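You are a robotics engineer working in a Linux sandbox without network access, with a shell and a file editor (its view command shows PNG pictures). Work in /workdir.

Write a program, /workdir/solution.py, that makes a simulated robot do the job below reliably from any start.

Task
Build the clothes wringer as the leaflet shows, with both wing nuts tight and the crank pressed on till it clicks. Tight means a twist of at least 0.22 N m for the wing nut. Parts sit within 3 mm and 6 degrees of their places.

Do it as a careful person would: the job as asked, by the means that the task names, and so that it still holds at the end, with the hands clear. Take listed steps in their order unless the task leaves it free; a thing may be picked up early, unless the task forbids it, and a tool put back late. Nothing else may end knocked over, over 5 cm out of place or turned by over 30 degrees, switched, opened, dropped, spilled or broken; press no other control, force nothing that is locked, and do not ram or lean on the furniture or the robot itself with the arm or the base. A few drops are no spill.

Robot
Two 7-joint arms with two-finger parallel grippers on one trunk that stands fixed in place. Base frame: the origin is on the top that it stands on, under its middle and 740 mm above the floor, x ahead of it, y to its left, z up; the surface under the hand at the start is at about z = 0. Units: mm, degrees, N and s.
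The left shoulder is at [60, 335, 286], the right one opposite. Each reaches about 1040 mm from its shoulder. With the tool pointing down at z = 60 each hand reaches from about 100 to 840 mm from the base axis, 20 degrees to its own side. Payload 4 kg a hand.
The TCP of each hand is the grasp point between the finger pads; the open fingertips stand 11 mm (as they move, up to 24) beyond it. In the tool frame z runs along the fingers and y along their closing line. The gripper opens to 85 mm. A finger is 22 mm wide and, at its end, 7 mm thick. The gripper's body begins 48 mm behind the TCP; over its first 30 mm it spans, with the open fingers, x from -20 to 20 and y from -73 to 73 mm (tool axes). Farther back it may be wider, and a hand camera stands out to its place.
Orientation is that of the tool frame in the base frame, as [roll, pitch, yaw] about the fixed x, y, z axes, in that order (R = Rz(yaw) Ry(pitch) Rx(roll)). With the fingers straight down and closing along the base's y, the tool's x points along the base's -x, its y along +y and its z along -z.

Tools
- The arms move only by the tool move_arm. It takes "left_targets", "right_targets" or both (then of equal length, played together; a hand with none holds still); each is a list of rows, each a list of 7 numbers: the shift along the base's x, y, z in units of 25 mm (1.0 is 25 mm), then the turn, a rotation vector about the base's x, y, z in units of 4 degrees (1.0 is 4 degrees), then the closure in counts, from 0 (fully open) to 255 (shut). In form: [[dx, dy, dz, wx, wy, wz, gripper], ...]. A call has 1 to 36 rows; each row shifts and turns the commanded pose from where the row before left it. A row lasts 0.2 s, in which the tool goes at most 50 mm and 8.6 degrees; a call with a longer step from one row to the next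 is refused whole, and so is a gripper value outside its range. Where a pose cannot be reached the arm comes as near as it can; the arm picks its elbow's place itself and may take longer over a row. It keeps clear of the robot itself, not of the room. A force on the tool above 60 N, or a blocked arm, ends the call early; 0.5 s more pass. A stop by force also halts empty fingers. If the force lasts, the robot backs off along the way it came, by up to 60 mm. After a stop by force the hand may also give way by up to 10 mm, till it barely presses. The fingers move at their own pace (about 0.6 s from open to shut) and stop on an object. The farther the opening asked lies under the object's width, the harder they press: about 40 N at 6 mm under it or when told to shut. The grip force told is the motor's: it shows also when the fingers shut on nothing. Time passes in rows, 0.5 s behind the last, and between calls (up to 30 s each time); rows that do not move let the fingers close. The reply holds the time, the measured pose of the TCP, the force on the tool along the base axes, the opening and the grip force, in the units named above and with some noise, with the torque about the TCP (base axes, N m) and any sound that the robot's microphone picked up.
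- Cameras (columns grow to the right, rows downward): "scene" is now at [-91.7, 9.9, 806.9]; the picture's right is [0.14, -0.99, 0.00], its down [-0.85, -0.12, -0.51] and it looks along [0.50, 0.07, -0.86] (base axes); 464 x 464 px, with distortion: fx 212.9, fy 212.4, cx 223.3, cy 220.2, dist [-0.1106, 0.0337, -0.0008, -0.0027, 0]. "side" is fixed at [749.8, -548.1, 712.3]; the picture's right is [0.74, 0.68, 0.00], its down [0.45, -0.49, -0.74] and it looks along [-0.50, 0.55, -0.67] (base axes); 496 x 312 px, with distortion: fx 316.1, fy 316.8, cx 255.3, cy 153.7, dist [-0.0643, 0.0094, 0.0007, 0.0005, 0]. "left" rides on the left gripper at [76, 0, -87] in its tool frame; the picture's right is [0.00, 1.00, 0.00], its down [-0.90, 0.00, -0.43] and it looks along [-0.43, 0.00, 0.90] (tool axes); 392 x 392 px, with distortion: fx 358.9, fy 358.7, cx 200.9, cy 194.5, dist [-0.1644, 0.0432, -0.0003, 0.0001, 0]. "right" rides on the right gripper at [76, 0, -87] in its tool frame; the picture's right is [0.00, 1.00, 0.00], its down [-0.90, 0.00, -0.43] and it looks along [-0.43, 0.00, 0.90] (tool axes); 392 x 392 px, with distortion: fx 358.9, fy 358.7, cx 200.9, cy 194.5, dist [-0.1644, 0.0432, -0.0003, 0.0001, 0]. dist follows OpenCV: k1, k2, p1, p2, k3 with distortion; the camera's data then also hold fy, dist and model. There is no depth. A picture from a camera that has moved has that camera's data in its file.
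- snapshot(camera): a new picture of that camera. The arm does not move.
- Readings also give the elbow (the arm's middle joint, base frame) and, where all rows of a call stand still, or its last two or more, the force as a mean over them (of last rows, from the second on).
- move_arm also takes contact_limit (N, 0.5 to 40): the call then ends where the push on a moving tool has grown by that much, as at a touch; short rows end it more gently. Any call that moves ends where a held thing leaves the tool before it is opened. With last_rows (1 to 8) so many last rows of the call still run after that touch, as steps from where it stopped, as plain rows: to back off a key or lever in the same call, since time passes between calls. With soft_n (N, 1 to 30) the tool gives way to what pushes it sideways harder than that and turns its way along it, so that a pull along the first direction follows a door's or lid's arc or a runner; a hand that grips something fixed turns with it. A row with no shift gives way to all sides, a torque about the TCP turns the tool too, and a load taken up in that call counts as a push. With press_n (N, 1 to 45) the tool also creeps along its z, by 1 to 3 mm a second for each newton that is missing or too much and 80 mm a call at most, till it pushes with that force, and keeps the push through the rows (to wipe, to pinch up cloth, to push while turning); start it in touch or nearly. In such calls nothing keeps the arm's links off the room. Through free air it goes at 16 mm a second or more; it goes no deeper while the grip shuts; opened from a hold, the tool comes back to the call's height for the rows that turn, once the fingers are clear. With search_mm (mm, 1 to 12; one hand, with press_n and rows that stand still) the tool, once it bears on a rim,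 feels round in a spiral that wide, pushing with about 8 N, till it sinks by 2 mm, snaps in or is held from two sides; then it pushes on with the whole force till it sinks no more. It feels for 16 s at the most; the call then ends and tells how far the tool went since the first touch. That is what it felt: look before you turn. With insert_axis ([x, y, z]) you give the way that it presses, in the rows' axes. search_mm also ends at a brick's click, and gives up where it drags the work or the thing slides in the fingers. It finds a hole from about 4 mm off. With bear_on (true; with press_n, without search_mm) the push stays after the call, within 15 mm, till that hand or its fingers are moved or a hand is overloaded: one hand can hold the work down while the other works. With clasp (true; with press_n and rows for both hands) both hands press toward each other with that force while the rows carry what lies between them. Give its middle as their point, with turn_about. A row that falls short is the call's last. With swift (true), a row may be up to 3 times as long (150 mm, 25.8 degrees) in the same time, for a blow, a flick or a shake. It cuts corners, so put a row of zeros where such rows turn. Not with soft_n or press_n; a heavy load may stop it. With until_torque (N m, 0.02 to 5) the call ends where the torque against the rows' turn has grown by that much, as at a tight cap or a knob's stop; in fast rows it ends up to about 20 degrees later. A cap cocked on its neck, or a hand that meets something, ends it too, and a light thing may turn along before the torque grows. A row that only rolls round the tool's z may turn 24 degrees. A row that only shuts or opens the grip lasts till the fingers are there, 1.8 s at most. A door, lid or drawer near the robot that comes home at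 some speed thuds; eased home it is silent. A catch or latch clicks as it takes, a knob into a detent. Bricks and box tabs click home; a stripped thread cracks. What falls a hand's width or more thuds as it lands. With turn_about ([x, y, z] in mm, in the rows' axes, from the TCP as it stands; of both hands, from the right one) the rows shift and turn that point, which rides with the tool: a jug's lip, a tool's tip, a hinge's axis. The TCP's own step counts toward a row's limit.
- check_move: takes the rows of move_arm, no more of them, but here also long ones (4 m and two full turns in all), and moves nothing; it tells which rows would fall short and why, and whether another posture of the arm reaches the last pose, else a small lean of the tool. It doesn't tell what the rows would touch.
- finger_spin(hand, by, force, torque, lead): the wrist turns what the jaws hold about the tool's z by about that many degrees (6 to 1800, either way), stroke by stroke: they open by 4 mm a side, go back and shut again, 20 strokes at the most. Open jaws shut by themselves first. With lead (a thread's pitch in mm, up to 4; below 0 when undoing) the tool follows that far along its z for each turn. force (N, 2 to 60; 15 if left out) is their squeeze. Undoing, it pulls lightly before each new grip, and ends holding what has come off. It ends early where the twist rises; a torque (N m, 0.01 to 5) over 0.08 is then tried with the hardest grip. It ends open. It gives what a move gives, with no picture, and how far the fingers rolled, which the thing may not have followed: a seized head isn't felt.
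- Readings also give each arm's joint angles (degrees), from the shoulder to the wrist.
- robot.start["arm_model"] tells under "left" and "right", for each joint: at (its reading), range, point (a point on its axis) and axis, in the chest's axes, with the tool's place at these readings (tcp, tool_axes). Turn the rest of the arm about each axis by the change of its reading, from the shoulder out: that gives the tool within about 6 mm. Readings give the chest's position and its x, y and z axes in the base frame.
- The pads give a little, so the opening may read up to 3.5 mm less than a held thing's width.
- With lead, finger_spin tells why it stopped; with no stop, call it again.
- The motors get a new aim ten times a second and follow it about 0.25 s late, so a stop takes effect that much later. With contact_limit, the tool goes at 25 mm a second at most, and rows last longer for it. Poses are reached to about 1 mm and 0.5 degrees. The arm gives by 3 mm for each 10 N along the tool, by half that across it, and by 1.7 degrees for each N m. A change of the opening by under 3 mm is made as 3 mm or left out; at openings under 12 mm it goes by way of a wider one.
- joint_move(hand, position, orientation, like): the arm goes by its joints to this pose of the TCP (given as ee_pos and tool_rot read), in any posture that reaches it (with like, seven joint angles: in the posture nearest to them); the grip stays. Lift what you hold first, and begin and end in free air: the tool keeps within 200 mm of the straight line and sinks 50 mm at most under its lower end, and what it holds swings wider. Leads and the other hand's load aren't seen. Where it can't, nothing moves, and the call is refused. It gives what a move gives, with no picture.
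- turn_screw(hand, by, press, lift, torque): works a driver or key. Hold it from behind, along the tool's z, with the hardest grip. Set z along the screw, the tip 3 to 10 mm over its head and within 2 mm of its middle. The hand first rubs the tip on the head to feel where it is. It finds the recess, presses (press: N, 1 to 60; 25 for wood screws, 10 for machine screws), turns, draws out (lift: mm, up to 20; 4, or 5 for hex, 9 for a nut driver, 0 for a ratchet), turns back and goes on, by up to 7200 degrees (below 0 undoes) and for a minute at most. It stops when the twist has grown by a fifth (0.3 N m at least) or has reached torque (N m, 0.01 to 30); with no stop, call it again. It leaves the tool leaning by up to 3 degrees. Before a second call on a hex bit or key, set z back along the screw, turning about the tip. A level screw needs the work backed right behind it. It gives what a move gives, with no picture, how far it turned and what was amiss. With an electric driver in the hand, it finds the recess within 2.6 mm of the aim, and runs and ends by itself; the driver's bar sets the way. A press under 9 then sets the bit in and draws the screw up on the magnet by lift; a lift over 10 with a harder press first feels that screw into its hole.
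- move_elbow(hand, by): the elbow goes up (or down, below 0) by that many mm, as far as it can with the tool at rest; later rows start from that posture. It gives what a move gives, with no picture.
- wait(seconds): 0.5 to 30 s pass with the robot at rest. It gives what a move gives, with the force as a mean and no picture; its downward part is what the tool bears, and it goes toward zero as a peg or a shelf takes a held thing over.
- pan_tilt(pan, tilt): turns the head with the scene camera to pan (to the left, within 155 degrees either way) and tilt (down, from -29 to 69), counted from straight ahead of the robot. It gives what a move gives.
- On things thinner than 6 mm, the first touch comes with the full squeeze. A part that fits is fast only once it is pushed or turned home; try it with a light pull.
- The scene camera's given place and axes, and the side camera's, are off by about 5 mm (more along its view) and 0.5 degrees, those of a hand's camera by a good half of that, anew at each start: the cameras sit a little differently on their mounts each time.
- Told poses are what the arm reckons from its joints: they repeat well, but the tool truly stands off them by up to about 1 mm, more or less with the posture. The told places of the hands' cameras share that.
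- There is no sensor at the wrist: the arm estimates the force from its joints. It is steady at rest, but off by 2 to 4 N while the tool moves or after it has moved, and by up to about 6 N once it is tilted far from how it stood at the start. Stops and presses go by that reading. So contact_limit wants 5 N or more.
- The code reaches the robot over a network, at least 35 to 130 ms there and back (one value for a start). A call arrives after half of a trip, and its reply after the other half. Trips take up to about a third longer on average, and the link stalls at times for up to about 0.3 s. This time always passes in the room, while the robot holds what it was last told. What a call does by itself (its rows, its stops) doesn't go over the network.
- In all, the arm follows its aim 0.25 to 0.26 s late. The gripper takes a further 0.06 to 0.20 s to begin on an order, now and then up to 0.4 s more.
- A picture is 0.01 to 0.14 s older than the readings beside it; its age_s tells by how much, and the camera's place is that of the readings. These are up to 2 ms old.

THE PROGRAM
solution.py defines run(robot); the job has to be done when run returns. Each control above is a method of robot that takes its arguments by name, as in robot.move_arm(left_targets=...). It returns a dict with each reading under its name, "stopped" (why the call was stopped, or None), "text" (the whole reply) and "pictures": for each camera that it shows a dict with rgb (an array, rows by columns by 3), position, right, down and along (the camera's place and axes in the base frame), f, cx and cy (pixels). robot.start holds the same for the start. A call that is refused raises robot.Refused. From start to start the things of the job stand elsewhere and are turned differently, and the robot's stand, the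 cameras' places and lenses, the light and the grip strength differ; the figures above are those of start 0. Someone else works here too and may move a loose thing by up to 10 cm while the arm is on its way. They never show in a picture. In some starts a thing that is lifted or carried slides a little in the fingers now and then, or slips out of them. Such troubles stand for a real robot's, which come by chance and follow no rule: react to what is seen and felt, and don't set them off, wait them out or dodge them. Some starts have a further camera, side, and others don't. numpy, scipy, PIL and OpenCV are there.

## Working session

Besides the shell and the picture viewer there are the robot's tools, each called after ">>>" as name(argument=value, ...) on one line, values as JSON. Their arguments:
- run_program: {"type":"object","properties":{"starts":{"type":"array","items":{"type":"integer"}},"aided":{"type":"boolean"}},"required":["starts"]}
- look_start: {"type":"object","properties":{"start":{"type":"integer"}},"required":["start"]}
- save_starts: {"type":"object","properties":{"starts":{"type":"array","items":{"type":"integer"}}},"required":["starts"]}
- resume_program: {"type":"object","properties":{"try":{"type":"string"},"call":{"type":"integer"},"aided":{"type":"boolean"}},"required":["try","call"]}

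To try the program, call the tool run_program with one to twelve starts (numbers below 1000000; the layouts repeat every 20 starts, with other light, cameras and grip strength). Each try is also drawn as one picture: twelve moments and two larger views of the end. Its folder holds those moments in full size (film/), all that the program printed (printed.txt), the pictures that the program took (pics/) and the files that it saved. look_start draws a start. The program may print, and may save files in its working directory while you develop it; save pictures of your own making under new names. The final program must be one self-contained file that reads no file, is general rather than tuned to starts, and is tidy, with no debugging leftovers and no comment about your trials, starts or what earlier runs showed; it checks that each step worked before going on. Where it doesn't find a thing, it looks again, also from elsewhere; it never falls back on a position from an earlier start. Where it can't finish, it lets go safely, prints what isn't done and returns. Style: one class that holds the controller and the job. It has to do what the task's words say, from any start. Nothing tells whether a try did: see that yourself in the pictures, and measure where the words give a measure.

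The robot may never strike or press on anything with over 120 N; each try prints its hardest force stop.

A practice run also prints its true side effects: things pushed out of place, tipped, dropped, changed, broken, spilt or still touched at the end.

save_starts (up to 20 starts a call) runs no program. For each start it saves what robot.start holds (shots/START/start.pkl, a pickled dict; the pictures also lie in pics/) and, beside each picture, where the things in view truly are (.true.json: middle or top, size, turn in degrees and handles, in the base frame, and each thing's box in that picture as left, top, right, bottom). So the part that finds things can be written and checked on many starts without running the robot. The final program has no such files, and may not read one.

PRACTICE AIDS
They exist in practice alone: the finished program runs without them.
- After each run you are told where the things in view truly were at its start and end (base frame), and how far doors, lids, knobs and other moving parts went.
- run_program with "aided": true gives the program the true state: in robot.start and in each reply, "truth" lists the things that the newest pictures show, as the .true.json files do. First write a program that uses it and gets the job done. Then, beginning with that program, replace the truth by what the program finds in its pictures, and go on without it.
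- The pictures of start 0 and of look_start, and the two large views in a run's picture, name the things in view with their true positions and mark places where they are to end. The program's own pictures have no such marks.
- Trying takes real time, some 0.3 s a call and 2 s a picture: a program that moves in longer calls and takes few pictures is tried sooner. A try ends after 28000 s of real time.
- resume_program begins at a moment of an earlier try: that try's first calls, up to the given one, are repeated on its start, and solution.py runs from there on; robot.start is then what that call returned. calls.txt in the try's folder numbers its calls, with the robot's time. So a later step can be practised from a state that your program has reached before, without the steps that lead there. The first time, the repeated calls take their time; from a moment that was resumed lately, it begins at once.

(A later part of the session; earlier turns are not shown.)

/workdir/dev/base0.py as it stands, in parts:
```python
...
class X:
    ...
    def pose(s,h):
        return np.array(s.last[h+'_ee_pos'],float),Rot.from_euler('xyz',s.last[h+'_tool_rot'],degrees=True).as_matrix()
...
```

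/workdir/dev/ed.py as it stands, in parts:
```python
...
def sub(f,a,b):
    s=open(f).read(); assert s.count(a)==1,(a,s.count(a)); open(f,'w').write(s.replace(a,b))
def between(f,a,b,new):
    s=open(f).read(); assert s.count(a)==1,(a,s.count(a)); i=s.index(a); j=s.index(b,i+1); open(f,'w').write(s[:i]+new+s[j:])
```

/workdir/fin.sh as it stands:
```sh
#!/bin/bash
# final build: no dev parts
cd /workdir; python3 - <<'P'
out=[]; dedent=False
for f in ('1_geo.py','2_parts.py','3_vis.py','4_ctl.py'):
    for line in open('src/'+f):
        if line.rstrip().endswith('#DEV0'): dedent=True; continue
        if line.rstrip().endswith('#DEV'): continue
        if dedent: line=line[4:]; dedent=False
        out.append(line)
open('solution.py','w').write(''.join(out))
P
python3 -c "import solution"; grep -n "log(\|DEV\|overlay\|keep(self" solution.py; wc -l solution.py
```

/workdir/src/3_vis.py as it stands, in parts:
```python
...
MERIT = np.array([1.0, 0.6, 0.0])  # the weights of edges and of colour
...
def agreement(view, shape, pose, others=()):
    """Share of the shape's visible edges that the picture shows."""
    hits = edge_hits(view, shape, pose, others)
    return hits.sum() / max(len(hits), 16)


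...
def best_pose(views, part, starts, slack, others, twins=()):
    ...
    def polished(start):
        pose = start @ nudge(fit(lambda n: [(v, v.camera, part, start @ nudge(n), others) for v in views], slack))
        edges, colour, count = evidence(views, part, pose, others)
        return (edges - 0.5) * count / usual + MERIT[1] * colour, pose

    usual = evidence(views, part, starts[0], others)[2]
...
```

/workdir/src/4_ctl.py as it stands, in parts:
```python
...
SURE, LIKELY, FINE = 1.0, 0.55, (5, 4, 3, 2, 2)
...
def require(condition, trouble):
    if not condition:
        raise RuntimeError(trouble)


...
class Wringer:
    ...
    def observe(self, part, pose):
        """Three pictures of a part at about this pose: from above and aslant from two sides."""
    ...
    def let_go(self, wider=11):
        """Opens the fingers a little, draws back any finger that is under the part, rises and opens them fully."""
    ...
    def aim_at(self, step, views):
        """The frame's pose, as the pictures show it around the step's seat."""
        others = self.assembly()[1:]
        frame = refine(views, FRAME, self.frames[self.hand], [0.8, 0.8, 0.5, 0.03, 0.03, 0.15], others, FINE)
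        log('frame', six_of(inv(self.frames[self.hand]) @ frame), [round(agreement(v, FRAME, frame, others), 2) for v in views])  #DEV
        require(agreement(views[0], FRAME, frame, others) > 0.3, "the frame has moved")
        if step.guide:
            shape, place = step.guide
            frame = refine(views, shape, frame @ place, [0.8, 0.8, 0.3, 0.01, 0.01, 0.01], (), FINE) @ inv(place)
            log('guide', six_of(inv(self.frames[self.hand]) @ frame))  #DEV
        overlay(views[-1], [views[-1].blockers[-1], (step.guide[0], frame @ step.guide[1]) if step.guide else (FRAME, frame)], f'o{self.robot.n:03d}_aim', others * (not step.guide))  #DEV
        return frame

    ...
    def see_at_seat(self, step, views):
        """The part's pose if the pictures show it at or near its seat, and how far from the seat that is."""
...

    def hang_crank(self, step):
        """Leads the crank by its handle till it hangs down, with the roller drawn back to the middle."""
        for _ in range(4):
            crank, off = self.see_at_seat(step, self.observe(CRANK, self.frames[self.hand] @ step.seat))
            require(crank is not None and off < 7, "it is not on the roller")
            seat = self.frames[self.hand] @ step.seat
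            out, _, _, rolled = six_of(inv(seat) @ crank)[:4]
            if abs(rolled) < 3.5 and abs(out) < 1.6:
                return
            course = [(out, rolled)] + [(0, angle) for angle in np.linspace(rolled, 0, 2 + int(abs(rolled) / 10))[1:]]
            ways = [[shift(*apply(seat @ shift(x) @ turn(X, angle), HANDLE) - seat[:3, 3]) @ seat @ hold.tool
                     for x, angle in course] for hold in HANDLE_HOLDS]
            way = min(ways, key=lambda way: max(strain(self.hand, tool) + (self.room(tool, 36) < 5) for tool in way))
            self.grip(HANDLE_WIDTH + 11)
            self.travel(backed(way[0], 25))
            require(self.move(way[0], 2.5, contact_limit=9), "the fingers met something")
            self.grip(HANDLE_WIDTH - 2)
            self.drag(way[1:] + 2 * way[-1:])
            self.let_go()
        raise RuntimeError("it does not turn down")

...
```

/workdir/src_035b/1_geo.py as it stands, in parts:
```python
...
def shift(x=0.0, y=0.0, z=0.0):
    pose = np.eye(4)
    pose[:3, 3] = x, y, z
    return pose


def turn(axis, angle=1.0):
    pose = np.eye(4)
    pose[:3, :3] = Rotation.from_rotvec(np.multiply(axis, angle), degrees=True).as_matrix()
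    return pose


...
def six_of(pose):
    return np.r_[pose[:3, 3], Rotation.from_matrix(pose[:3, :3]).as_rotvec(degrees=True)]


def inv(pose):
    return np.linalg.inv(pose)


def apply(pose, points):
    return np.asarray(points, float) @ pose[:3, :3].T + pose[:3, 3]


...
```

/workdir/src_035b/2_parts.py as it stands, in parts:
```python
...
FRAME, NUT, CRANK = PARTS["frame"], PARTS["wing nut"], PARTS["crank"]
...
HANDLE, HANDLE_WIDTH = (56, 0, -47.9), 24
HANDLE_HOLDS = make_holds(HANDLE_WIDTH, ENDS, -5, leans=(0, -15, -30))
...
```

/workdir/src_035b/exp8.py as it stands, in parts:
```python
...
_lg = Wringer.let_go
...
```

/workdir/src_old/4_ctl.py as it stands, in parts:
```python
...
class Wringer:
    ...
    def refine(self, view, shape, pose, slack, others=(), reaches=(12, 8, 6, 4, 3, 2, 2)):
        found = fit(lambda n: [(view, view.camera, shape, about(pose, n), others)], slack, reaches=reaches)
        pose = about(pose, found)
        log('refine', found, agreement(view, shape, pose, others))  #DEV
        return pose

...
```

```bash
cd /workdir; cat dev/t_guide.py dev/ed.py; cat src/exp8.py; cat dg.sh lg.sh pk.sh; ls runs | tail -20; grep -h "SEATED crank\|TROUBLE crank" runs/035_start{201,205,209,210,203,200}/log.txt | cut -c1-220
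```

```text
import sys; A=sys.argv[1:]; sys.path.insert(0,'/workdir/dev')
exec(open('/workdir/dev/lib.py').read())
FINE=(5,4,3,2,2)
for D in A:
    fs=sorted(glob.glob(D+'/o*_aim.pkl'),key=lambda f:int(f.split('/o')[-1].split('_')[0])); n=0
    for f in fs:
        d=pickle.load(open(f,'rb'))
        if d['nbuilt']<9: continue
        v=O(d); crank=d['nbuilt']==11; shape=SPIGOT if crank else STUD; part=CRANK if crank else NUT
        v.blockers.append((part,v.poses[0]))
        if v.camera[2,3]>(230 if crank else 335): first=v; continue
        n+=crank
        if n>4: break
        place=AXLE if crank else shift(*((UPRIGHT,STUD_Y) if d['nbuilt']==9 else (-UPRIGHT,-STUD_Y)),182.)
        F=d['frame']; views=[first,v]; t=time.time()
        poses=[refine(views,shape,F@shift(x,y)@place,[.8,.8,.3,.01,.01,.01],(),FINE) for x,y in product((0,-2.5,2.5),repeat=2)]
        ag=[[agreement(w,shape,p) for w in views] for p in poses]; k=np.argmax(np.sum(ag,1))
        print(D[-3:],f.split('/')[-1][:5],'crank' if crank else 'nut','old',(inv(F@place)@v.poses[1])[:3,3],np.array([agreement(w,shape,v.poses[1]) for w in views]),'new',(inv(F@place)@poses[k])[:3,3],np.array(ag[k]),k)
P='/workdir/src/2_parts.py'; V='/workdir/src/3_vis.py'; C='/workdir/src/4_ctl.py'; G='/workdir/src/1_geo.py'
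def sub(f,a,b):
    s=open(f).read(); assert s.count(a)==1,(a,s.count(a)); open(f,'w').write(s.replace(a,b))
def between(f,a,b,new):
    s=open(f).read(); assert s.count(a)==1,(a,s.count(a)); i=s.index(a); j=s.index(b,i+1); open(f,'w').write(s[:i]+new+s[j:])


_take, _rng, _done = Wringer.take, None, set()
def take(self, plan):
    global _rng
    _rng = _rng or np.random.default_rng(int(abs(self.robot.start['right_ee_pos'][0] * 1000 + self.robot.start['left_ee_pos'][1] * 77)))
    self.robot.fuse = None
    _take(self, plan)
    if len(self.built) not in _done and _rng.random() < P_DROP:
        self.robot.fuse = int(_rng.integers(0, 30))
    _done.add(len(self.built))
Wringer.take = take
_lg = Wringer.let_go
def let_go(self):
    self.robot.fuse = None
    return _lg(self)
Wringer.let_go = let_go
P_DROP = 0.3
#!/bin/bash
# digest of a log: no plain calls
grep -v '^#' runs/$1/log.txt | sed 's/np.float64//g; s/array//g; s/\(\.[0-9][0-9]\)[0-9]*/\1/g' | cut -c1-${2:-230}
#!/bin/bash
# compact log
sed 's/np.float64//g; s/array//g; s/\(\.[0-9][0-9]\)[0-9]*/\1/g; s/ j \[[^]]*\]//; s/(right hand)//; s/(left hand)//' runs/$1/log.txt | grep -v " snap [lr]" | cut -c1-${2:-170}
#!/bin/bash
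# poke counts and troubles per run
for D in runs/$1_start*; do python3 - $D <<'P'
import sys,re
out=[];n=0
for l in open(sys.argv[1]+'/log.txt'):
    if l.startswith('POKE'): n+=1; name=l.split()[1][:4]; last=re.search(r'\[.*\]',l).group(0)
    elif n and l.startswith(('SEATED','TROUBLE','===','END')): out.append(f"{name}{n}"+(last.replace(' ',',').replace('.,',',').replace('.]',']') if n>1 else '')); n=0
print(sys.argv[1][-3:],' '.join(out))
P
done
032_start89
032_start90
032_start92
032_start93
032_start96
032_start98
033_start0
034_start87
035_start200
035_start201
035_start202
035_start203
035_start205
035_start206
035_start208
035_start209
035_start210
035_start212
035_start213
035_start217
SEATED crank roller 3 True 1.1 [0.24 1.06 0.23 -0.31 -0. 0.24] [0.84 0.92] TRUE [332.0, 115.0, 73.0] y-169.0 t90 d[-1.33 -0.26 0.04]
SEATED crank 3 True 3.2 [-3.12 0.41 0.72 56.06 0.1 -0.72] [0.75 0.92] TRUE [379.0, -21.0, 59.0] y11.0 t90 d[0.13 -14.39 -4.36]
SEATED crank 3 True 1.4 [-0.9 -1. 0.3 5.94 -0.71 1.59] [0.72 0.92] TRUE [362.0, -27.0, 49.0] y11.0 t90 d[-0.66 -23.06 -21.71]
SEATED crank 3 True 1.0 [-0.74 -0.54 -0.38 7.36 -0.41 -0.17] [0.72 0.92] TRUE [361.0, -27.0, 49.0] y11.0 t90 d[-0.27 -24.86 -20.26]
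SEATED crank 3 True 0.9 [-0.63 -0.65 0.2 5.93 -0.43 1.16] [0.71 0.92] TRUE [361.0, -27.0, 49.0] y11.0 t90 d[-0.73 -24.35 -21.49]
TROUBLE crank it does not turn down
SEATED crank 3 True 1.3 [-0.56 -0.25 -1.18 6.33 -0.81 0.16] [0.71 0.91] TRUE [361.0, -27.0, 49.0] y11.0 t90 d[-0.53 -24.73 -20.03]
SEATED crank 3 True 1.6 [-0.37 -0.16 -1.53 6.1 -0.72 0.07] [0.72 0.92] TRUE [361.0, -27.0, 49.0] y11.0 t90 d[-0.52 -24.86 -19.74]
SEATED crank 3 True 1.4 [-0.47 -0.34 -1.25 6.74 -0.84 -0.48] [0.71 0.9 ] TRUE [361.0, -27.0, 49.0] y11.0 t90 d[-0.38 -24.78 -19.75]
SEATED crank 3 True 1.5 [-0.42 -0.16 -1.48 5.9 -0.96 0.25] [0.71 0.91] TRUE [361.0, -27.0, 49.0] y11.0 t90 d[-0.78 -24.57 -19.88]
TROUBLE crank it does not turn down
SEATED crank 3 True 1.3 [-0.31 -0.78 -1.04 6.33 -0.52 0.33] [0.74 0.9 ] TRUE [361.0, -27.0, 49.0] y11.0 t90 d[-0.67 -24.22 -20.23]
SEATED crank 3 True 0.9 [-0.02 -0.7 -0.54 6.53 -0.2 -0.04] [0.74 0.91] TRUE [361.0, -27.0, 49.0] y11.0 t90 d[-0.53 -24.54 -20.53]
SEATED crank 3 True 1.4 [0.14 -0.63 -1.23 6.02 -0.48 0.46] [0.75 0.9 ] TRUE [361.0, -27.0, 49.0] y11.0 t90 d[-0.84 -24.05 -19.99]
SEATED crank 3 True 1.6 [0.16 -0.67 -1.44 6.6 -0.58 -0.13] [0.75 0.9 ] TRUE [361.0, -27.0, 49.0] y11.0 t90 d[-0.62 -24.42 -19.56]
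TROUBLE crank it does not turn down
SEATED crank 3 True 0.6 [-0.06 -0.32 0.55 6.66 -0.18 -0.68] [0.76 0.91] TRUE [361.0, -27.0, 49.0] y11.0 t90 d[-0.48 -24.91 -21.48]
SEATED crank 3 True 0.4 [-0.12 -0.36 0.09 6.96 -0.12 -0.79] [0.76 0.91] TRUE [361.0, -27.0, 49.0] y11.0 t90 d[-0.2 -24.79 -20.97]
SEATED crank 3 True 0.5 [0.02 -0.33 0.41 6.6 0.03 -0.77] [0.76 0.91] TRUE [361.0, -27.0, 49.0] y11.0 t90 d[-0.24 -25. -21.45]
SEATED crank 3 True 0.6 [0. -0.33 0.47 5.86 -0.02 0.14] [0.74 0.9 ] TRUE [361.0, -27.0, 49.0] y11.0 t90 d[-0.82 -24.48 -21.78]
TROUBLE crank it does not turn down
SEATED crank 3 True 1.2 [-0.63 -0.19 -1. 5.8 -0.58 0.14] [0.75 0.92] TRUE [361.0, -27.0, 49.0] y11.0 t90 d[-0.41 -24.51 -20.31]
SEATED crank 3 True 1.0 [-0.42 -0.15 -0.84 5.46 -0.44 0.35] [0.75 0.92] TRUE [361.0, -27.0, 49.0] y11.0 t90 d[-0.6 -24.35 -20.6 ]
SEATED crank 3 True 1.1 [-0.55 -0.15 -0.95 5.79 -0.66 0.13] [0.74 0.92] TRUE [361.0, -27.0, 49.0] y11.0 t90 d[-0.64 -24.52 -20.31]
SEATED crank 3 True 0.5 [-0.27 -0.33 -0.31 5.81 -0.39 0.1 ] [0.74 0.92] TRUE [361.0, -27.0, 49.0] y11.0 t90 d[-0.61 -24.28 -21.02]
TROUBLE crank it does not turn down
SEATED crank 3 True 1.0 [-0.67 -0.39 -0.7 5.9 -0.71 -0.11] [0.74 0.91] TRUE [361.0, -27.0, 49.0] y11.0 t90 d[-0.33 -24.61 -20.63]
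SEATED crank 3 True 1.5 [-0.42 -0.49 -1.36 5.45 -0.74 0.4 ] [0.75 0.91] TRUE [361.0, -27.0, 49.0] y11.0 t90 d[-0.69 -24.18 -20.18]
SEATED crank 3 True 1.5 [-0.16 -0.6 -1.32 5.97 -0.72 -0.02] [0.74 0.91] TRUE [361.0, -27.0, 49.0] y11.0 t90 d[-0.65 -24.27 -20.01]
SEATED crank 3 True 1.2 [-0.2 -0.34 -1.16 5.59 -0.82 0.07] [0.71 0.92] TRUE [361.0, -27.0, 49.0] y11.0 t90 d[-0.7 -24.39 -20.26]
TROUBLE crank it does not turn down
SEATED crank 3 True 1.7 [-0.38 -0.59 -1.56 6.54 -0.9 -0.38] [0.73 0.89] TRUE [361.0, -27.0, 49.0] y11.0 t90 d[-0.29 -24.3 -19.55]
SEATED crank 3 True 0.5 [0.01 -0.52 -0.09 6.8 -0.38 -1. ] [0.73 0.9 ] TRUE [361.0, -27.0, 49.0] y11.0 t90 d[-0.27 -24.73 -20.94]
SEATED crank 3 True 1.1 [-0.01 -0.33 -1.01 6.99 -0.47 -1.12] [0.74 0.9 ] TRUE [361.0, -27.0, 49.0] y11.0 t90 d[0.05 -24.82 -19.78]
SEATED crank 3 True 1.0 [0.26 -0.91 -0.17 6.64 -0.18 -0.21] [0.76 0.9 ] TRUE [361.0, -28.0, 49.0] y11.0 t90 d[0.21 -24.41 -20.96]
TROUBLE crank it does not turn down
SEATED crank 3 True 0.8 [-0.44 -0.66 0.24 5.32 -0.58 0.68] [0.75 0.93] TRUE [361.0, -28.0, 49.0] y11.0 t90 d[-0.04 -24.19 -21.65]
SEATED crank 3 True 1.2 [-0.08 -0.94 0.73 5.88 -0.3 0.48] [0.74 0.91] TRUE [361.0, -28.0, 49.0] y11.0 t90 d[-0.22 -24.07 -22.01]
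SEATED crank 3 True 0.9 [-0.32 -0.75 -0.34 5.58 -0.51 0.67] [0.77 0.91] TRUE [361.0, -27.0, 49.0] y11.0 t90 d[-0.89 -23.79 -21.1 ]
SEATED crank 3 True 0.7 [-0.42 -0.59 0.1 5.85 -0.6 0.23] [0.76 0.92] TRUE [361.0, -28.0, 49.0] y11.0 t90 d[0.13 -24.36 -21.27]
TROUBLE crank it does not turn down
SEATED crank roller 3 True 0.6 [0.31 0.4 -0.39 -0.64 0.01 -0.23] [0.86 0.87] TRUE [349.0, 100.0, 73.0] y178.0 t90 d[-1.33 0.14 0.47]
TROUBLE crank it does not go in
SEATED crank 3 False 12.1 [-10.05 5.94 -3.05 -13.02 2.81 0.07] [0.13 0.22] TRUE [190.0, 30.0, 17.0] y-2.0 t85 d[-57.81 -168.46 -96.17]
SEATED crank 3 True 3.6 [-3.34 -0.61 1.06 56.29 0.04 -1.4 ] [0.82 0.95] TRUE [362.0, -43.0, 59.0] y-2.0 t90 d[-0.46 -14.73 -4.74]
SEATED crank 3 True 2.1 [-0.65 -0.52 1.89 7.65 -0.25 -0.2 ] [0.81 0.95] TRUE [344.0, -45.0, 49.0] y-3.0 t90 d[-1.49 -23.11 -22.69]
SEATED crank 3 True 2.0 [-0.32 -0.78 1.77 7.91 -0.18 -0.51] [0.82 0.95] TRUE [344.0, -46.0, 49.0] y-3.0 t90 d[-0.42 -23.22 -22.48]
SEATED crank 3 True 2.2 [-0.43 -0.51 2.13 7.85 -0.14 -0.61] [0.79 0.94] TRUE [343.0, -46.0, 49.0] y-3.0 t90 d[-0.68 -24.22 -22.74]
TROUBLE crank it does not turn down
SEATED crank 3 True 1.1 [-0.44 -0.94 0.4 7.68 -0.61 -0.27] [0.8 0.94] TRUE [344.0, -46.0, 49.0] y-3.0 t90 d[-1.02 -22.78 -21.27]
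SEATED crank 3 True 1.4 [0.05 -1. 0.95 7.24 -0.28 0.06] [0.83 0.94] TRUE [343.0, -46.0, 49.0] y-3.0 t90 d[-1.14 -23.72 -22.07]
SEATED crank 3 True 1.5 [-0.54 -1.04 0.89 8.08 -0.69 -0.93] [0.81 0.94] TRUE [343.0, -46.0, 49.0] y-3.0 t90 d[-0.41 -24.29 -21.49]
SEATED crank 3 True 1.5 [-0.48 -1.15 0.82 7.38 -0.74 -0.12] [0.79 0.95] TRUE [343.0, -46.0, 49.0] y-3.0 t90 d[-0.99 -23.85 -21.73]
TROUBLE crank it does not turn down
SEATED crank 3 True 1.5 [0.33 -1.03 1.01 6.95 -0.36 0.48] [0.75 0.95] TRUE [343.0, -46.0, 49.0] y-3.0 t90 d[-1.39 -23.32 -22.15]
SEATED crank 3 True 1.2 [0.26 -1.1 0.38 7.43 -0.5 0.08] [0.8 0.94] TRUE [343.0, -46.0, 49.0] y-3.0 t90 d[-1.24 -23.46 -21.17]
SEATED crank 3 True 1.1 [0.52 -1. -0. 8.3 -0.48 -0.89] [0.79 0.94] TRUE [343.0, -46.0, 49.0] y-3.0 t90 d[-0.87 -23.78 -20.55]
SEATED crank 3 True 1.1 [0.69 -0.78 0.35 8.09 -0.2 -0.9 ] [0.79 0.94] TRUE [343.0, -46.0, 49.0] y-3.0 t90 d[-0.87 -24.02 -21.04]
TROUBLE crank it does not turn down
SEATED crank 3 True 1.6 [0.66 -0.84 1.13 8.3 -0.09 -0.98] [0.78 0.95] TRUE [343.0, -46.0, 49.0] y-3.0 t90 d[-1.11 -24.22 -21.65]
SEATED crank 3 True 1.1 [0.55 -0.81 0.4 8.04 -0.53 -0.46] [0.74 0.94] TRUE [343.0, -46.0, 49.0] y-3.0 t90 d[-1.24 -23.76 -21.05]
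SEATED crank 3 True 1.3 [0.69 -0.7 0.92 8.19 -0.17 -0.98] [0.77 0.94] TRUE [343.0, -47.0, 49.0] y-3.0 t90 d[-0.02 -24.01 -21.53]
SEATED crank 3 True 1.2 [0.64 -0.73 0.68 8.38 -0.26 -1.15] [0.79 0.95] TRUE [343.0, -46.0, 49.0] y-3.0 t90 d[-1.05 -24.21 -21.14]
TROUBLE crank it does not turn down
SEATED crank 3 True 1.2 [-0.02 -0.71 1.02 7.76 -0.52 -0.68] [0.79 0.94] TRUE [343.0, -46.0, 49.0] y-3.0 t90 d[-1.27 -23.99 -21.62]
SEATED crank 3 True 1.9 [-0.13 -1.15 1.51 7.29 -0.49 0.13] [0.8 0.95] TRUE [343.0, -46.0, 49.0] y-3.0 t90 d[-1.23 -23.46 -22.39]
SEATED crank 3 True 2.0 [-0.06 -0.91 1.77 7.79 -0.27 -0.8 ] [0.77 0.94] TRUE [343.0, -46.0, 49.0] y-3.0 t90 d[-0.95 -23.98 -22.38]
SEATED crank 3 True 1.9 [0.18 -1.2 1.46 6.95 -0.5 0.46] [0.77 0.94] TRUE [343.0, -47.0, 49.0] y-3.0 t90 d[-0.45 -23.32 -22.58]
TROUBLE crank it does not turn down
SEATED crank 3 True 1.4 [0.68 -0.94 0.82 7.84 -0.27 -0.62] [0.8 0.95] TRUE [343.0, -47.0, 49.0] y-3.0 t90 d[-0.68 -23.84 -21.77]
SEATED crank 3 True 1.5 [0.91 -1.05 0.58 7.8 -0.45 -0.84] [0.81 0.94] TRUE [343.0, -47.0, 49.0] y-3.0 t90 d[-0.58 -23.71 -21.65]
SEATED crank 3 True 1.4 [0.94 -1.07 -0.01 7.83 -0.56 -0.64] [0.82 0.93] TRUE [343.0, -47.0, 49.0] y-3.0 t90 d[-0.51 -23.46 -20.83]
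SEATED crank 3 True 1.7 [0.45 -1.39 0.83 7.67 -0.43 -0.41] [0.84 0.94] TRUE [343.0, -47.0, 49.0] y-3.0 t90 d[-0.58 -23.44 -21.58]
TROUBLE crank it does not turn down
SEATED crank 3 True 2.1 [1.85 -0.49 0.81 7.73 0.29 -0.62] [0.75 0.94] TRUE [343.0, -47.0, 49.0] y-3.0 t90 d[-0.84 -23.85 -21.58]
SEATED crank 3 True 1.2 [0.46 -1.09 -0.16 8.04 -0.67 -0.3 ] [0.8 0.94] TRUE [343.0, -46.0, 49.0] y-3.0 t90 d[-1.09 -23.37 -20.51]
SEATED crank 3 True 1.2 [0.74 -0.92 -0.05 8.42 -0.71 -0.81] [0.79 0.94] TRUE [343.0, -47.0, 49.0] y-3.0 t90 d[-0.32 -23.62 -20.38]
SEATED crank 3 True 1.0 [0.5 -0.9 0.06 8.47 -0.62 -0.99] [0.8 0.94] TRUE [343.0, -46.0, 49.0] y-3.0 t90 d[-1.08 -23.82 -20.52]
TROUBLE crank it does not turn down
SEATED crank 3 True 1.5 [0.25 -0.42 1.42 7.72 -0.28 -0.44] [0.81 0.95] TRUE [343.0, -46.0, 49.0] y-3.0 t90 d[-1.07 -23.87 -22.12]
SEATED crank 3 True 1.8 [0.44 -1.12 1.39 6.96 -0.39 0.9 ] [0.82 0.95] TRUE [343.0, -46.0, 49.0] y-3.0 t90 d[-1.5 -23.12 -22.51]
SEATED crank 3 True 1.4 [0.31 -0.5 1.26 8.15 -0.37 -0.82] [0.81 0.95] TRUE [343.0, -46.0, 49.0] y-3.0 t90 d[-0.57 -23.94 -21.81]
SEATED crank 3 True 1.7 [0.56 -1.15 1.04 7.31 -0.55 0.54] [0.82 0.95] TRUE [343.0, -47.0, 49.0] y-3.0 t90 d[-0.65 -23.12 -21.99]
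TROUBLE crank it does not turn down
SEATED crank roller 3 True 0.6 [0.18 0.24 -0.48 0.52 0.16 0.06] [0.86 0.9 ] TRUE [322.0, -78.0, 73.0] y-170.0 t90 d[-0.2 0.86 0.71]
SEATED crank 3 True 3.9 [-3.27 -0.22 2.2 54.29 0.09 -1.17] [0.79 0.93] TRUE [364.0, -215.0, 59.0] y9.0 t90 d[1.21 -15.03 -6.47]
SEATED crank 3 True 4.9 [-2.69 -3.86 1.22 6.97 -0.7 -0.81] [0.78 0.93] TRUE [343.0, -220.0, 49.0] y8.0 t90 d[0.19 -23.28 -22.28]
SEATED crank 3 True 4.6 [-1.23 -4.04 1.72 8.24 -0.42 -1.21] [0.76 0.93] TRUE [343.0, -221.0, 49.0] y8.0 t90 d[-0.2 -23.38 -22.35]
SEATED crank 3 True 4.5 [-1.9 -4.06 0.75 9.22 -0.58 -1.76] [0.78 0.93] TRUE [343.0, -221.0, 49.0] y8.0 t90 d[0.42 -23.48 -20.98]
TROUBLE crank it does not turn down
SEATED crank 3 True 3.4 [-1.58 -2.46 1.83 8.19 -0.43 -0.59] [0.75 0.93] TRUE [343.0, -222.0, 49.0] y8.0 t90 d[1.01 -22.4 -22.44]
SEATED crank 3 True 1.2 [-0.04 -1.11 -0.3 7.04 -0.78 -1.14] [0.73 0.92] TRUE [342.0, -222.0, 49.0] y8.0 t90 d[-0.21 -23.85 -20.78]
SEATED crank 3 True 1.6 [0.04 -1.38 0.75 6.13 -0.71 -0.08] [0.71 0.92] TRUE [342.0, -223.0, 49.0] y8.0 t90 d[0.1 -23.37 -22.25]
SEATED crank 3 True 1.1 [0.16 -1.05 0.34 6.63 -0.65 -0.66] [0.7 0.92] TRUE [342.0, -223.0, 49.0] y8.0 t90 d[0.2 -23.84 -21.61]
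TROUBLE crank it does not turn down
SEATED crank 3 True 0.9 [0.31 -0.79 -0.06 6.75 -0.73 0.41] [0.73 0.91] TRUE [342.0, -223.0, 49.0] y8.0 t90 d[0.76 -22.62 -21.2 ]
SEATED crank 3 True 0.7 [0.62 -0.34 0.08 7.25 -0.36 -0.88] [0.77 0.92] TRUE [342.0, -223.0, 49.0] y8.0 t90 d[0.87 -24.13 -21.05]
SEATED crank 3 True 0.5 [0.29 -0.36 -0.24 7.13 -0.61 -0.78] [0.75 0.92] TRUE [342.0, -222.0, 49.0] y8.0 t90 d[-0.1 -23.86 -20.68]
SEATED crank 3 True 0.7 [0.45 -0.42 -0.39 6.99 -0.55 -0.72] [0.76 0.92] TRUE [342.0, -223.0, 49.0] y8.0 t90 d[0.83 -23.81 -20.66]
TROUBLE crank it does not turn down
SEATED crank 3 True 0.7 [-0.23 -0.52 0.44 6.86 -0.12 -0.3 ] [0.76 0.92] TRUE [342.0, -222.0, 49.0] y8.0 t90 d[1.02 -22.82 -21.59]
SEATED crank 3 True 0.6 [0.28 -0.47 0.13 5.92 -0.38 0.22] [0.76 0.92] TRUE [342.0, -222.0, 49.0] y8.0 t90 d[-0.13 -23.27 -21.62]
SEATED crank 3 True 1.0 [0.35 -0.87 0.27 6.02 -0.36 0.27] [0.76 0.92] TRUE [342.0, -223.0, 49.0] y8.0 t90 d[0.5 -23.17 -21.64]
SEATED crank 3 True 1.1 [0.13 -0.87 0.72 6.04 -0.3 0.06] [0.76 0.91] TRUE [342.0, -222.0, 49.0] y8.0 t90 d[-0.04 -23.03 -22.01]
TROUBLE crank it does not turn down
SEATED crank 3 True 1.1 [-0.16 -0.34 1.08 6.34 -0.32 -0.36] [0.74 0.92] TRUE [342.0, -222.0, 49.0] y8.0 t90 d[1.05 -22.63 -22.32]
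SEATED crank 3 True 0.6 [0.14 -0.44 0.31 5.78 -0.46 0.02] [0.77 0.93] TRUE [342.0, -223.0, 49.0] y8.0 t90 d[0.76 -23.1 -21.89]
SEATED crank 3 True 0.4 [0.02 -0.29 -0.21 5.38 -0.62 0.04] [0.78 0.93] TRUE [342.0, -223.0, 49.0] y8.0 t90 d[0.88 -23.14 -21.48]
SEATED crank 3 True 0.4 [-0.2 -0.29 0.21 5.39 -0.56 -0.23] [0.78 0.93] TRUE [341.0, -222.0, 49.0] y8.0 t90 d[0.07 -24.08 -21.81]
TROUBLE crank it does not turn down
SEATED crank 3 True 1.0 [-0.4 -0.9 -0.04 5.57 -0.68 -0.01] [0.76 0.92] TRUE [341.0, -222.0, 49.0] y8.0 t90 d[0.64 -23. -21.65]
SEATED crank 3 True 0.7 [0.34 -0.54 -0.24 5.58 -0.66 -0.6 ] [0.72 0.92] TRUE [341.0, -222.0, 49.0] y8.0 t90 d[-0.38 -24.18 -21.36]
SEATED crank 3 True 0.7 [0.24 -0.37 0.48 5.58 -0.52 -0.54] [0.74 0.92] TRUE [341.0, -222.0, 49.0] y8.0 t90 d[-0.25 -24.16 -22.12]
SEATED crank 3 True 0.5 [-0.25 -0.43 0.13 5.53 -0.91 -0.56] [0.72 0.93] TRUE [341.0, -222.0, 49.0] y8.0 t90 d[-0.11 -24.09 -21.75]
TROUBLE crank it does not turn down
SEATED crank 3 True 0.5 [-0.09 -0.37 0.38 6.43 -0.29 -1.07] [0.77 0.91] TRUE [341.0, -222.0, 49.0] y8.0 t90 d[1.05 -23.65 -21.65]
SEATED crank 3 True 0.6 [0.55 0.03 -0.09 5.29 -0.45 -0.52] [0.74 0.92] TRUE [341.0, -222.0, 49.0] y8.0 t90 d[-0.14 -24.18 -21.6 ]
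SEATED crank 3 True 0.9 [0.45 -0.53 -0.58 5.91 -0.56 -0.66] [0.74 0.92] TRUE [341.0, -223.0, 49.0] y8.0 t90 d[0.9 -24.09 -20.84]
SEATED crank 3 True 0.7 [0.34 -0.32 -0.49 6.15 -0.54 -1.2 ] [0.75 0.92] TRUE [341.0, -223.0, 49.0] y8.0 t90 d[1.21 -24.49 -20.81]
TROUBLE crank it does not turn down
SEATED crank 3 True 1.1 [-0.02 -0.93 0.62 4.72 -0.2 1.15] [0.79 0.93] TRUE [341.0, -222.0, 49.0] y8.0 t90 d[0.07 -22.47 -22.61]
SEATED crank 3 True 0.8 [0.13 -0.73 0.24 5.33 -0.35 -0.03] [0.8 0.93] TRUE [341.0, -223.0, 49.0] y8.0 t90 d[0.97 -23.88 -21.91]
SEATED crank 3 True 1.2 [0.3 -0.67 0.99 4.91 -0.18 0.32] [0.79 0.92] TRUE [341.0, -223.0, 49.0] y8.0 t90 d[0.46 -23.8 -22.7 ]
SEATED crank 3 True 1.0 [-0.06 -0.69 0.7 5.25 -0.22 -0.03] [0.79 0.93] TRUE [341.0, -222.0, 49.0] y8.0 t90 d[-0.08 -23.69 -22.26]
TROUBLE crank it does not turn down
SEATED crank roller 3 True 0.4 [-0.18 0.31 0.08 0.76 0.21 0.2 ] [0.87 0.9 ] TRUE [325.0, -24.0, 73.0] y-179.0 t90 d[1.03 0.38 0.3 ]
SEATED crank 3 True 2.0 [-1.74 -0.45 0.8 54.76 -0.35 -0.11] [0.78 0.93] TRUE [345.0, -168.0, 59.0] y0.0 t90 d[0.91 -13.83 -5.52]
SEATED crank 3 True 6.6 [-0.23 -6.56 1.04 8.28 -0.32 -1.07] [0.75 0.92] TRUE [322.0, -169.0, 49.0] y-1.0 t90 d[0.1 -23.67 -21.65]
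SEATED crank 3 True 7.3 [-0.81 -7.23 0.56 10.25 -0.72 -0.98] [0.75 0.93] TRUE [322.0, -169.0, 49.0] y-1.0 t90 d[0.15 -23.37 -20.51]
TROUBLE crank it is not on the roller
SEATED crank 3 True 2.4 [-1.9 -1.35 -0.43 10.4 -0.85 -0.36] [0.73 0.91] TRUE [322.0, -169.0, 49.0] y-1.0 t90 d[0.84 -23.49 -19.37]
SEATED crank 3 True 1.6 [-0.88 -1.3 -0.34 8.47 -0.5 -0.65] [0.72 0.93] TRUE [321.0, -170.0, 49.0] y-1.0 t90 d[1.12 -23.84 -20.24]
SEATED crank 3 True 1.4 [-0.79 -1.14 0.25 8.39 -0.54 -0.8 ] [0.69 0.91] TRUE [321.0, -170.0, 49.0] y-1.0 t90 d[0.99 -24.26 -20.84]
SEATED crank 3 True 1.6 [-0.92 -1.29 0.38 8.34 -0.37 -0.59] [0.73 0.92] TRUE [321.0, -170.0, 49.0] y-1.0 t90 d[0.92 -24.05 -20.92]
TROUBLE crank it does not turn down
SEATED crank 3 True 1.2 [-0.2 -1.13 -0.24 8.14 -0.52 -0.38] [0.71 0.89] TRUE [321.0, -170.0, 49.0] y-1.0 t90 d[0.47 -23.62 -20.62]
SEATED crank 3 True 1.4 [0.11 -1.19 -0.68 8.49 0. -0.39] [0.72 0.89] TRUE [321.0, -170.0, 49.0] y-1.0 t90 d[0.74 -23.48 -20.09]
SEATED crank 3 True 1.8 [-0.49 -1.39 -1.01 8.82 -0.54 -0.67] [0.71 0.88] TRUE [321.0, -170.0, 49.0] y-1.0 t90 d[0.92 -23.58 -19.75]
SEATED crank 3 True 1.3 [-0.39 -1.07 -0.67 8.19 -0.24 -0.6 ] [0.72 0.88] TRUE [321.0, -170.0, 49.0] y-1.0 t90 d[0.93 -23.55 -20.23]
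TROUBLE crank it does not turn down
SEATED crank 3 True 1.4 [-0.49 -1.12 0.68 7.88 -0.07 -0.16] [0.73 0.91] TRUE [321.0, -170.0, 49.0] y-1.0 t90 d[0.68 -23.56 -21.37]
SEATED crank 3 True 0.8 [-0.19 -0.81 -0.06 8.67 -0.19 -1.35] [0.73 0.92] TRUE [321.0, -170.0, 49.0] y-1.0 t90 d[1.12 -23.9 -20.42]
SEATED crank 3 True 0.9 [-0.17 -0.91 -0.06 8.48 -0.09 -1.04] [0.77 0.91] TRUE [321.0, -170.0, 49.0] y-1.0 t90 d[1. -23.86 -20.42]
SEATED crank 3 True 1.2 [-0.03 -1.17 -0.34 8.47 -0.18 -0.69] [0.78 0.91] TRUE [321.0, -170.0, 49.0] y-1.0 t90 d[0.6 -23.68 -20.24]
TROUBLE crank it does not turn down
SEATED crank 3 True 1.4 [-0.68 -1.2 0.23 7.65 -0.26 -0.28] [0.71 0.93] TRUE [321.0, -170.0, 49.0] y-1.0 t90 d[0.82 -23.7 -21.05]
SEATED crank 3 True 1.4 [-0.51 -1.28 -0.21 8.21 -0.34 -0.66] [0.72 0.93] TRUE [321.0, -170.0, 49.0] y-1.0 t90 d[0.6 -23.67 -20.49]
SEATED crank 3 True 1.5 [-0.76 -1.26 -0.28 8.79 -0.54 -1.17] [0.72 0.93] TRUE [321.0, -170.0, 49.0] y-1.0 t90 d[0.9 -23.58 -20.12]
SEATED crank 3 True 1.4 [-0.53 -1.33 0.08 8.19 -0.35 -0.67] [0.72 0.93] TRUE [321.0, -170.0, 49.0] y-1.0 t90 d[0.35 -23.3 -20.71]
TROUBLE crank it does not turn down
SEATED crank 3 True 1.5 [-0.45 -1.46 -0.14 7.69 -0.76 -0.37] [0.75 0.9 ] TRUE [321.0, -170.0, 49.0] y-1.0 t90 d[0.57 -23.43 -20.85]
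SEATED crank 3 True 1.2 [-0.43 -1.12 -0.2 8.23 -0.61 -0.88] [0.76 0.92] TRUE [321.0, -170.0, 49.0] y-1.0 t90 d[0.22 -23.47 -20.38]
SEATED crank 3 True 1.8 [-0.29 -1.61 -0.67 7.83 -0.68 -0. ] [0.76 0.92] TRUE [321.0, -170.0, 49.0] y-1.0 t90 d[-0.03 -22.71 -20.27]
SEATED crank 3 True 1.1 [0.21 -1.08 -0.16 8.35 -0.24 -0.78] [0.74 0.91] TRUE [321.0, -171.0, 49.0] y-1.0 t90 d[1.04 -23.38 -20.44]
TROUBLE crank it does not turn down
SEATED crank 3 True 1.2 [0.45 -1.07 -0.24 8.66 -0.24 -1.14] [0.77 0.89] TRUE [321.0, -171.0, 49.0] y-1.0 t90 d[1.09 -23.58 -20.35]
SEATED crank 3 True 1.2 [0.67 -0.96 0.07 8.4 -0.06 -1.42] [0.72 0.9 ] TRUE [321.0, -171.0, 49.0] y-1.0 t90 d[1.29 -23.86 -20.87]
SEATED crank 3 True 1.2 [0.51 -1.04 -0.3 8.54 -0.17 -1.44] [0.75 0.9 ] TRUE [321.0, -170.0, 49.0] y-1.0 t90 d[0.62 -23.59 -20.5 ]
SEATED crank 3 True 1.5 [0.63 -1.12 0.85 7.19 0.35 -0.24] [0.73 0.9 ] TRUE [321.0, -170.0, 49.0] y-1.0 t90 d[-0.06 -23.26 -22.13]
TROUBLE crank it does not turn down
SEATED crank 3 True 1.6 [-0.06 -1.35 -0.8 7.49 -0.73 0.2 ] [0.78 0.92] TRUE [321.0, -170.0, 49.0] y-1.0 t90 d[0.39 -22.87 -20.15]
SEATED crank 3 True 1.1 [0.15 -0.93 0.62 8.08 -0.01 -0.99] [0.75 0.93] TRUE [321.0, -170.0, 49.0] y-1.0 t90 d[0.57 -23.59 -21.29]
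SEATED crank 3 True 1.3 [-0.03 -1.02 0.75 7.99 -0.18 -0.97] [0.74 0.92] TRUE [321.0, -170.0, 49.0] y-1.0 t90 d[0.53 -23.51 -21.38]
SEATED crank 3 True 1.3 [-0.22 -1.32 0.03 7.46 -0.48 -0.21] [0.75 0.92] TRUE [321.0, -170.0, 49.0] y-1.0 t90 d[0.27 -23.18 -20.84]
TROUBLE crank it does not turn down
SEATED crank roller 3 True 1.3 [-1.18 0.31 -0.41 2.67 -0.03 0.02] [0.85 0.92] TRUE [345.0, 59.0, 73.0] y-7.0 t90 d[0.52 0.4 0.65]
SEATED crank 3 True 3.4 [-3.24 -0.75 0.79 52.56 0.3 -0.9 ] [0.87 0.92] TRUE [346.0, 203.0, 58.0] y173.0 t90 d[0.88 -14.33 -6.52]
SEATED crank 3 True 2.6 [-2.19 -1.03 1.04 6.2 -0.55 0.38] [0.83 0.89] TRUE [362.0, 202.0, 49.0] y172.0 t90 d[0.01 -21.18 -22.44]
SEATED crank 3 True 2.0 [-1.52 -1.18 0.38 6.53 -0.58 -0.28] [0.82 0.91] TRUE [363.0, 203.0, 49.0] y172.0 t90 d[0.83 -21.93 -21.61]
SEATED crank 3 True 1.9 [-1.3 -1.27 0.59 6.16 -0.64 0.08] [0.82 0.91] TRUE [363.0, 203.0, 49.0] y172.0 t90 d[0.2 -21.72 -21.89]
TROUBLE crank it does not turn down
SEATED crank 3 True 1.3 [-0.57 -1.2 -0.16 6.43 -0.37 -0.2 ] [0.83 0.88] TRUE [363.0, 203.0, 49.0] y172.0 t90 d[0.15 -21.81 -21.49]
SEATED crank 3 True 1.3 [-0.61 -1.02 0.61 6.4 -0.26 -0.6 ] [0.84 0.87] TRUE [363.0, 203.0, 49.0] y172.0 t90 d[0.18 -22.05 -22.18]
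SEATED crank 3 True 1.3 [-0.59 -1.14 0.12 6.07 -0.45 -0.18] [0.85 0.88] TRUE [363.0, 203.0, 49.0] y172.0 t90 d[-0.04 -21.77 -21.87]
SEATED crank 3 True 1.6 [-0.51 -1.34 0.67 4.93 -0.29 -0.08] [0.82 0.87] TRUE [364.0, 203.0, 49.0] y172.0 t90 d[-0.12 -22.21 -22.84]
TROUBLE crank it does not turn down
SEATED crank 3 True 1.3 [-0.55 -1.15 -0.36 5.24 -0.64 -0.25] [0.81 0.9 ] TRUE [364.0, 203.0, 49.0] y172.0 t90 d[0.02 -22.04 -21.54]
SEATED crank 3 True 1.7 [0.03 -1.05 1.35 4.89 0.05 -0.28] [0.81 0.9 ] TRUE [364.0, 203.0, 49.0] y172.0 t90 d[-0.33 -22.36 -23.32]
SEATED crank 3 True 1.3 [-0.16 -1.25 0.16 4.77 -0.34 -0.08] [0.8 0.91] TRUE [364.0, 203.0, 49.0] y172.0 t90 d[-0.3 -22.02 -22.34]
SEATED crank 3 True 1.3 [-0.11 -1.33 -0.08 4.53 -0.49 0.08] [0.81 0.91] TRUE [364.0, 204.0, 49.0] y172.0 t90 d[0.52 -21.65 -22.08]
TROUBLE crank it does not turn down
SEATED crank 3 True 1.2 [-0.63 -0.97 0.38 4.56 -0.55 -0.72] [0.85 0.93] TRUE [364.0, 204.0, 49.0] y172.0 t90 d[1.02 -21.93 -22.53]
SEATED crank 3 True 1.3 [-0.5 -1.19 0.3 4.57 -0.44 -0.64] [0.85 0.92] TRUE [364.0, 204.0, 49.0] y172.0 t90 d[0.91 -21.95 -22.35]
SEATED crank 3 True 1.4 [-0.63 -1.03 0.62 4.07 -0.43 -0.49] [0.85 0.92] TRUE [364.0, 204.0, 49.0] y172.0 t90 d[0.98 -21.85 -22.83]
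SEATED crank 3 True 1.4 [-0.54 -1.27 -0.04 4.22 -0.44 -0.32] [0.85 0.93] TRUE [364.0, 204.0, 49.0] y172.0 t90 d[0.81 -21.64 -22.03]
TROUBLE crank it does not turn down
SEATED crank 3 True 1.7 [-0.3 -1.6 0.54 3.42 -0.59 0.69] [0.82 0.92] TRUE [364.0, 204.0, 49.0] y172.0 t90 d[0.33 -20.92 -23.13]
SEATED crank roller 3 True 1.3 [-1.15 0.66 -0.09 -2.42 0.26 -0.16] [0.84 0.92] TRUE [402.0, 101.0, 73.0] y-94.0 t90 d[0.35 0.23 0.79]
SEATED crank 3 True 3.1 [-2.81 -0.68 -1.22 46.14 0.26 -1.01] [0.82 0.92] TRUE [546.0, 106.0, 56.0] y86.0 t90 d[1.01 -16.1 -5.75]
SEATED crank 3 True 0.3 [0.16 0.05 -0.19 0.72 0.31 -0.42] [0.84 0.93] TRUE [548.0, 90.0, 49.0] y88.0 t90 d[1.7 -25.16 -23.36]
```

```bash
cd /workdir; python3 - <<'E'
exec(open('dev/ed.py').read())
sub(C,"""            frame = refine(views, shape, frame @ place, [0.8, 0.8, 0.3, 0.01, 0.01, 0.01], (), FINE) @ inv(place)
""","""            poses = [refine(views, shape, frame @ shift(x, y) @ place, [0.8, 0.8, 0.3, 0.01, 0.01, 0.01], (), FINE)
                     for x, y in product((0, -2.5, 2.5), repeat=2)]
            frame = max(poses, key=lambda pose: agreement(views[-1], shape, pose)) @ inv(place)
""")
between(C,"    def hang_crank(self, step):","            way = min(ways, key=lambda way: max(strain",'''    def hang_crank(self, step):
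        """Leads the crank by its handle till it hangs down, with the roller drawn back to the middle.
        It is led past the bottom by as much as it has been seen to spring back."""
        side, target = 0, 0.0
        for _ in range(5):
            crank, off = self.see_at_seat(step, self.observe(CRANK, self.frames[self.hand] @ step.seat))
            require(crank is not None and off < 15, "it is not on the roller")
            out, aside, _, rolled = six_of(inv(self.frames[self.hand] @ step.seat) @ crank)[:4]
            if abs(rolled) < min(3.5 + self.attempt, 5.5) and abs(out) < 1.8:
                return
            spring = np.clip((rolled - target) * side, 0, 15) if side else 3.5
            side, seat = np.sign(rolled), self.frames[self.hand] @ step.seat @ shift(0, aside)
            target = -side * spring
            course = [(out, rolled)] + [(0, angle) for angle in np.linspace(rolled, target, 2 + int(abs(rolled) / 10))[1:]]
            ways = [[shift(*apply(seat @ shift(x) @ turn(X, angle), HANDLE) - seat[:3, 3]) @ seat @ hold.tool
                     for x, angle in course] for hold in HANDLE_HOLDS]
''')
sub(V,"""        return (edges - 0.5) * count / usual + MERIT[1] * colour, pose
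""","""        return (edges - 0.5) * count / usual + MERIT[1] * colour + 0.06 * (pose[2, :3] @ part.rests[0].pose[2, :3] > 0.9), pose
""")
s=open('src/exp8.py').read().replace("def let_go(self):","def let_go(self, *a):").replace("return _lg(self)","return _lg(self, *a)")
open('src/exp8.py','w').write(s)
E
sed -n '/def hang_crank/,/does not turn down/p' src/4_ctl.py; ./mk.sh; ls dev
```

```text
    def hang_crank(self, step):
        """Leads the crank by its handle till it hangs down, with the roller drawn back to the middle.
        It is led past the bottom by as much as it has been seen to spring back."""
        side, target = 0, 0.0
        for _ in range(5):
            crank, off = self.see_at_seat(step, self.observe(CRANK, self.frames[self.hand] @ step.seat))
            require(crank is not None and off < 15, "it is not on the roller")
            out, aside, _, rolled = six_of(inv(self.frames[self.hand] @ step.seat) @ crank)[:4]
            if abs(rolled) < min(3.5 + self.attempt, 5.5) and abs(out) < 1.8:
                return
            spring = np.clip((rolled - target) * side, 0, 15) if side else 3.5
            side, seat = np.sign(rolled), self.frames[self.hand] @ step.seat @ shift(0, aside)
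            target = -side * spring
            course = [(out, rolled)] + [(0, angle) for angle in np.linspace(rolled, target, 2 + int(abs(rolled) / 10))[1:]]
            ways = [[shift(*apply(seat @ shift(x) @ turn(X, angle), HANDLE) - seat[:3, 3]) @ seat @ hold.tool
                     for x, angle in course] for hold in HANDLE_HOLDS]
            way = min(ways, key=lambda way: max(strain(self.hand, tool) + (self.room(tool, 36) < 5) for tool in way))
            self.grip(HANDLE_WIDTH + 11)
            self.travel(backed(way[0], 25))
            require(self.move(way[0], 2.5, contact_limit=9), "the fingers met something")
            self.grip(HANDLE_WIDTH - 2)
            self.drag(way[1:] + 2 * way[-1:])
            self.let_go()
        raise RuntimeError("it does not turn down")
base0.py
cal.pkl
collect.py
ctl0.py
e1.py
ed.py
geo.py
lib.py
mont.py
mv.py
shapes.py
t1.py
t2.py
t3.py
t4.py
t5.py
t6.py
t7.py
t8.py
t_b.py
t_bar.py
t_col.py
t_col2.py
t_dbg.py
t_find.py
t_guide.py
t_hand.py
t_hang.py
t_loc0.py
t_nut.py
t_pan.py
t_plan.py
t_slide.py
t_st.py
t_survey.py
t_track.py
tools.py
vis.py
```

```bash
cd /workdir; OMP_NUM_THREADS=1 timeout 500 python3 dev/t_hang.py 2>&1 | tail -5; ./fin.sh; rm -rf src_036; cp -r src src_036; cp solution.py src_036/final.py; awk 'length>125' solution.py | wc -l
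```

```text
635:    red, green, blue = np.moveaxis(np.log(rgb + 4), -1, 0)
1598 solution.py
11
```

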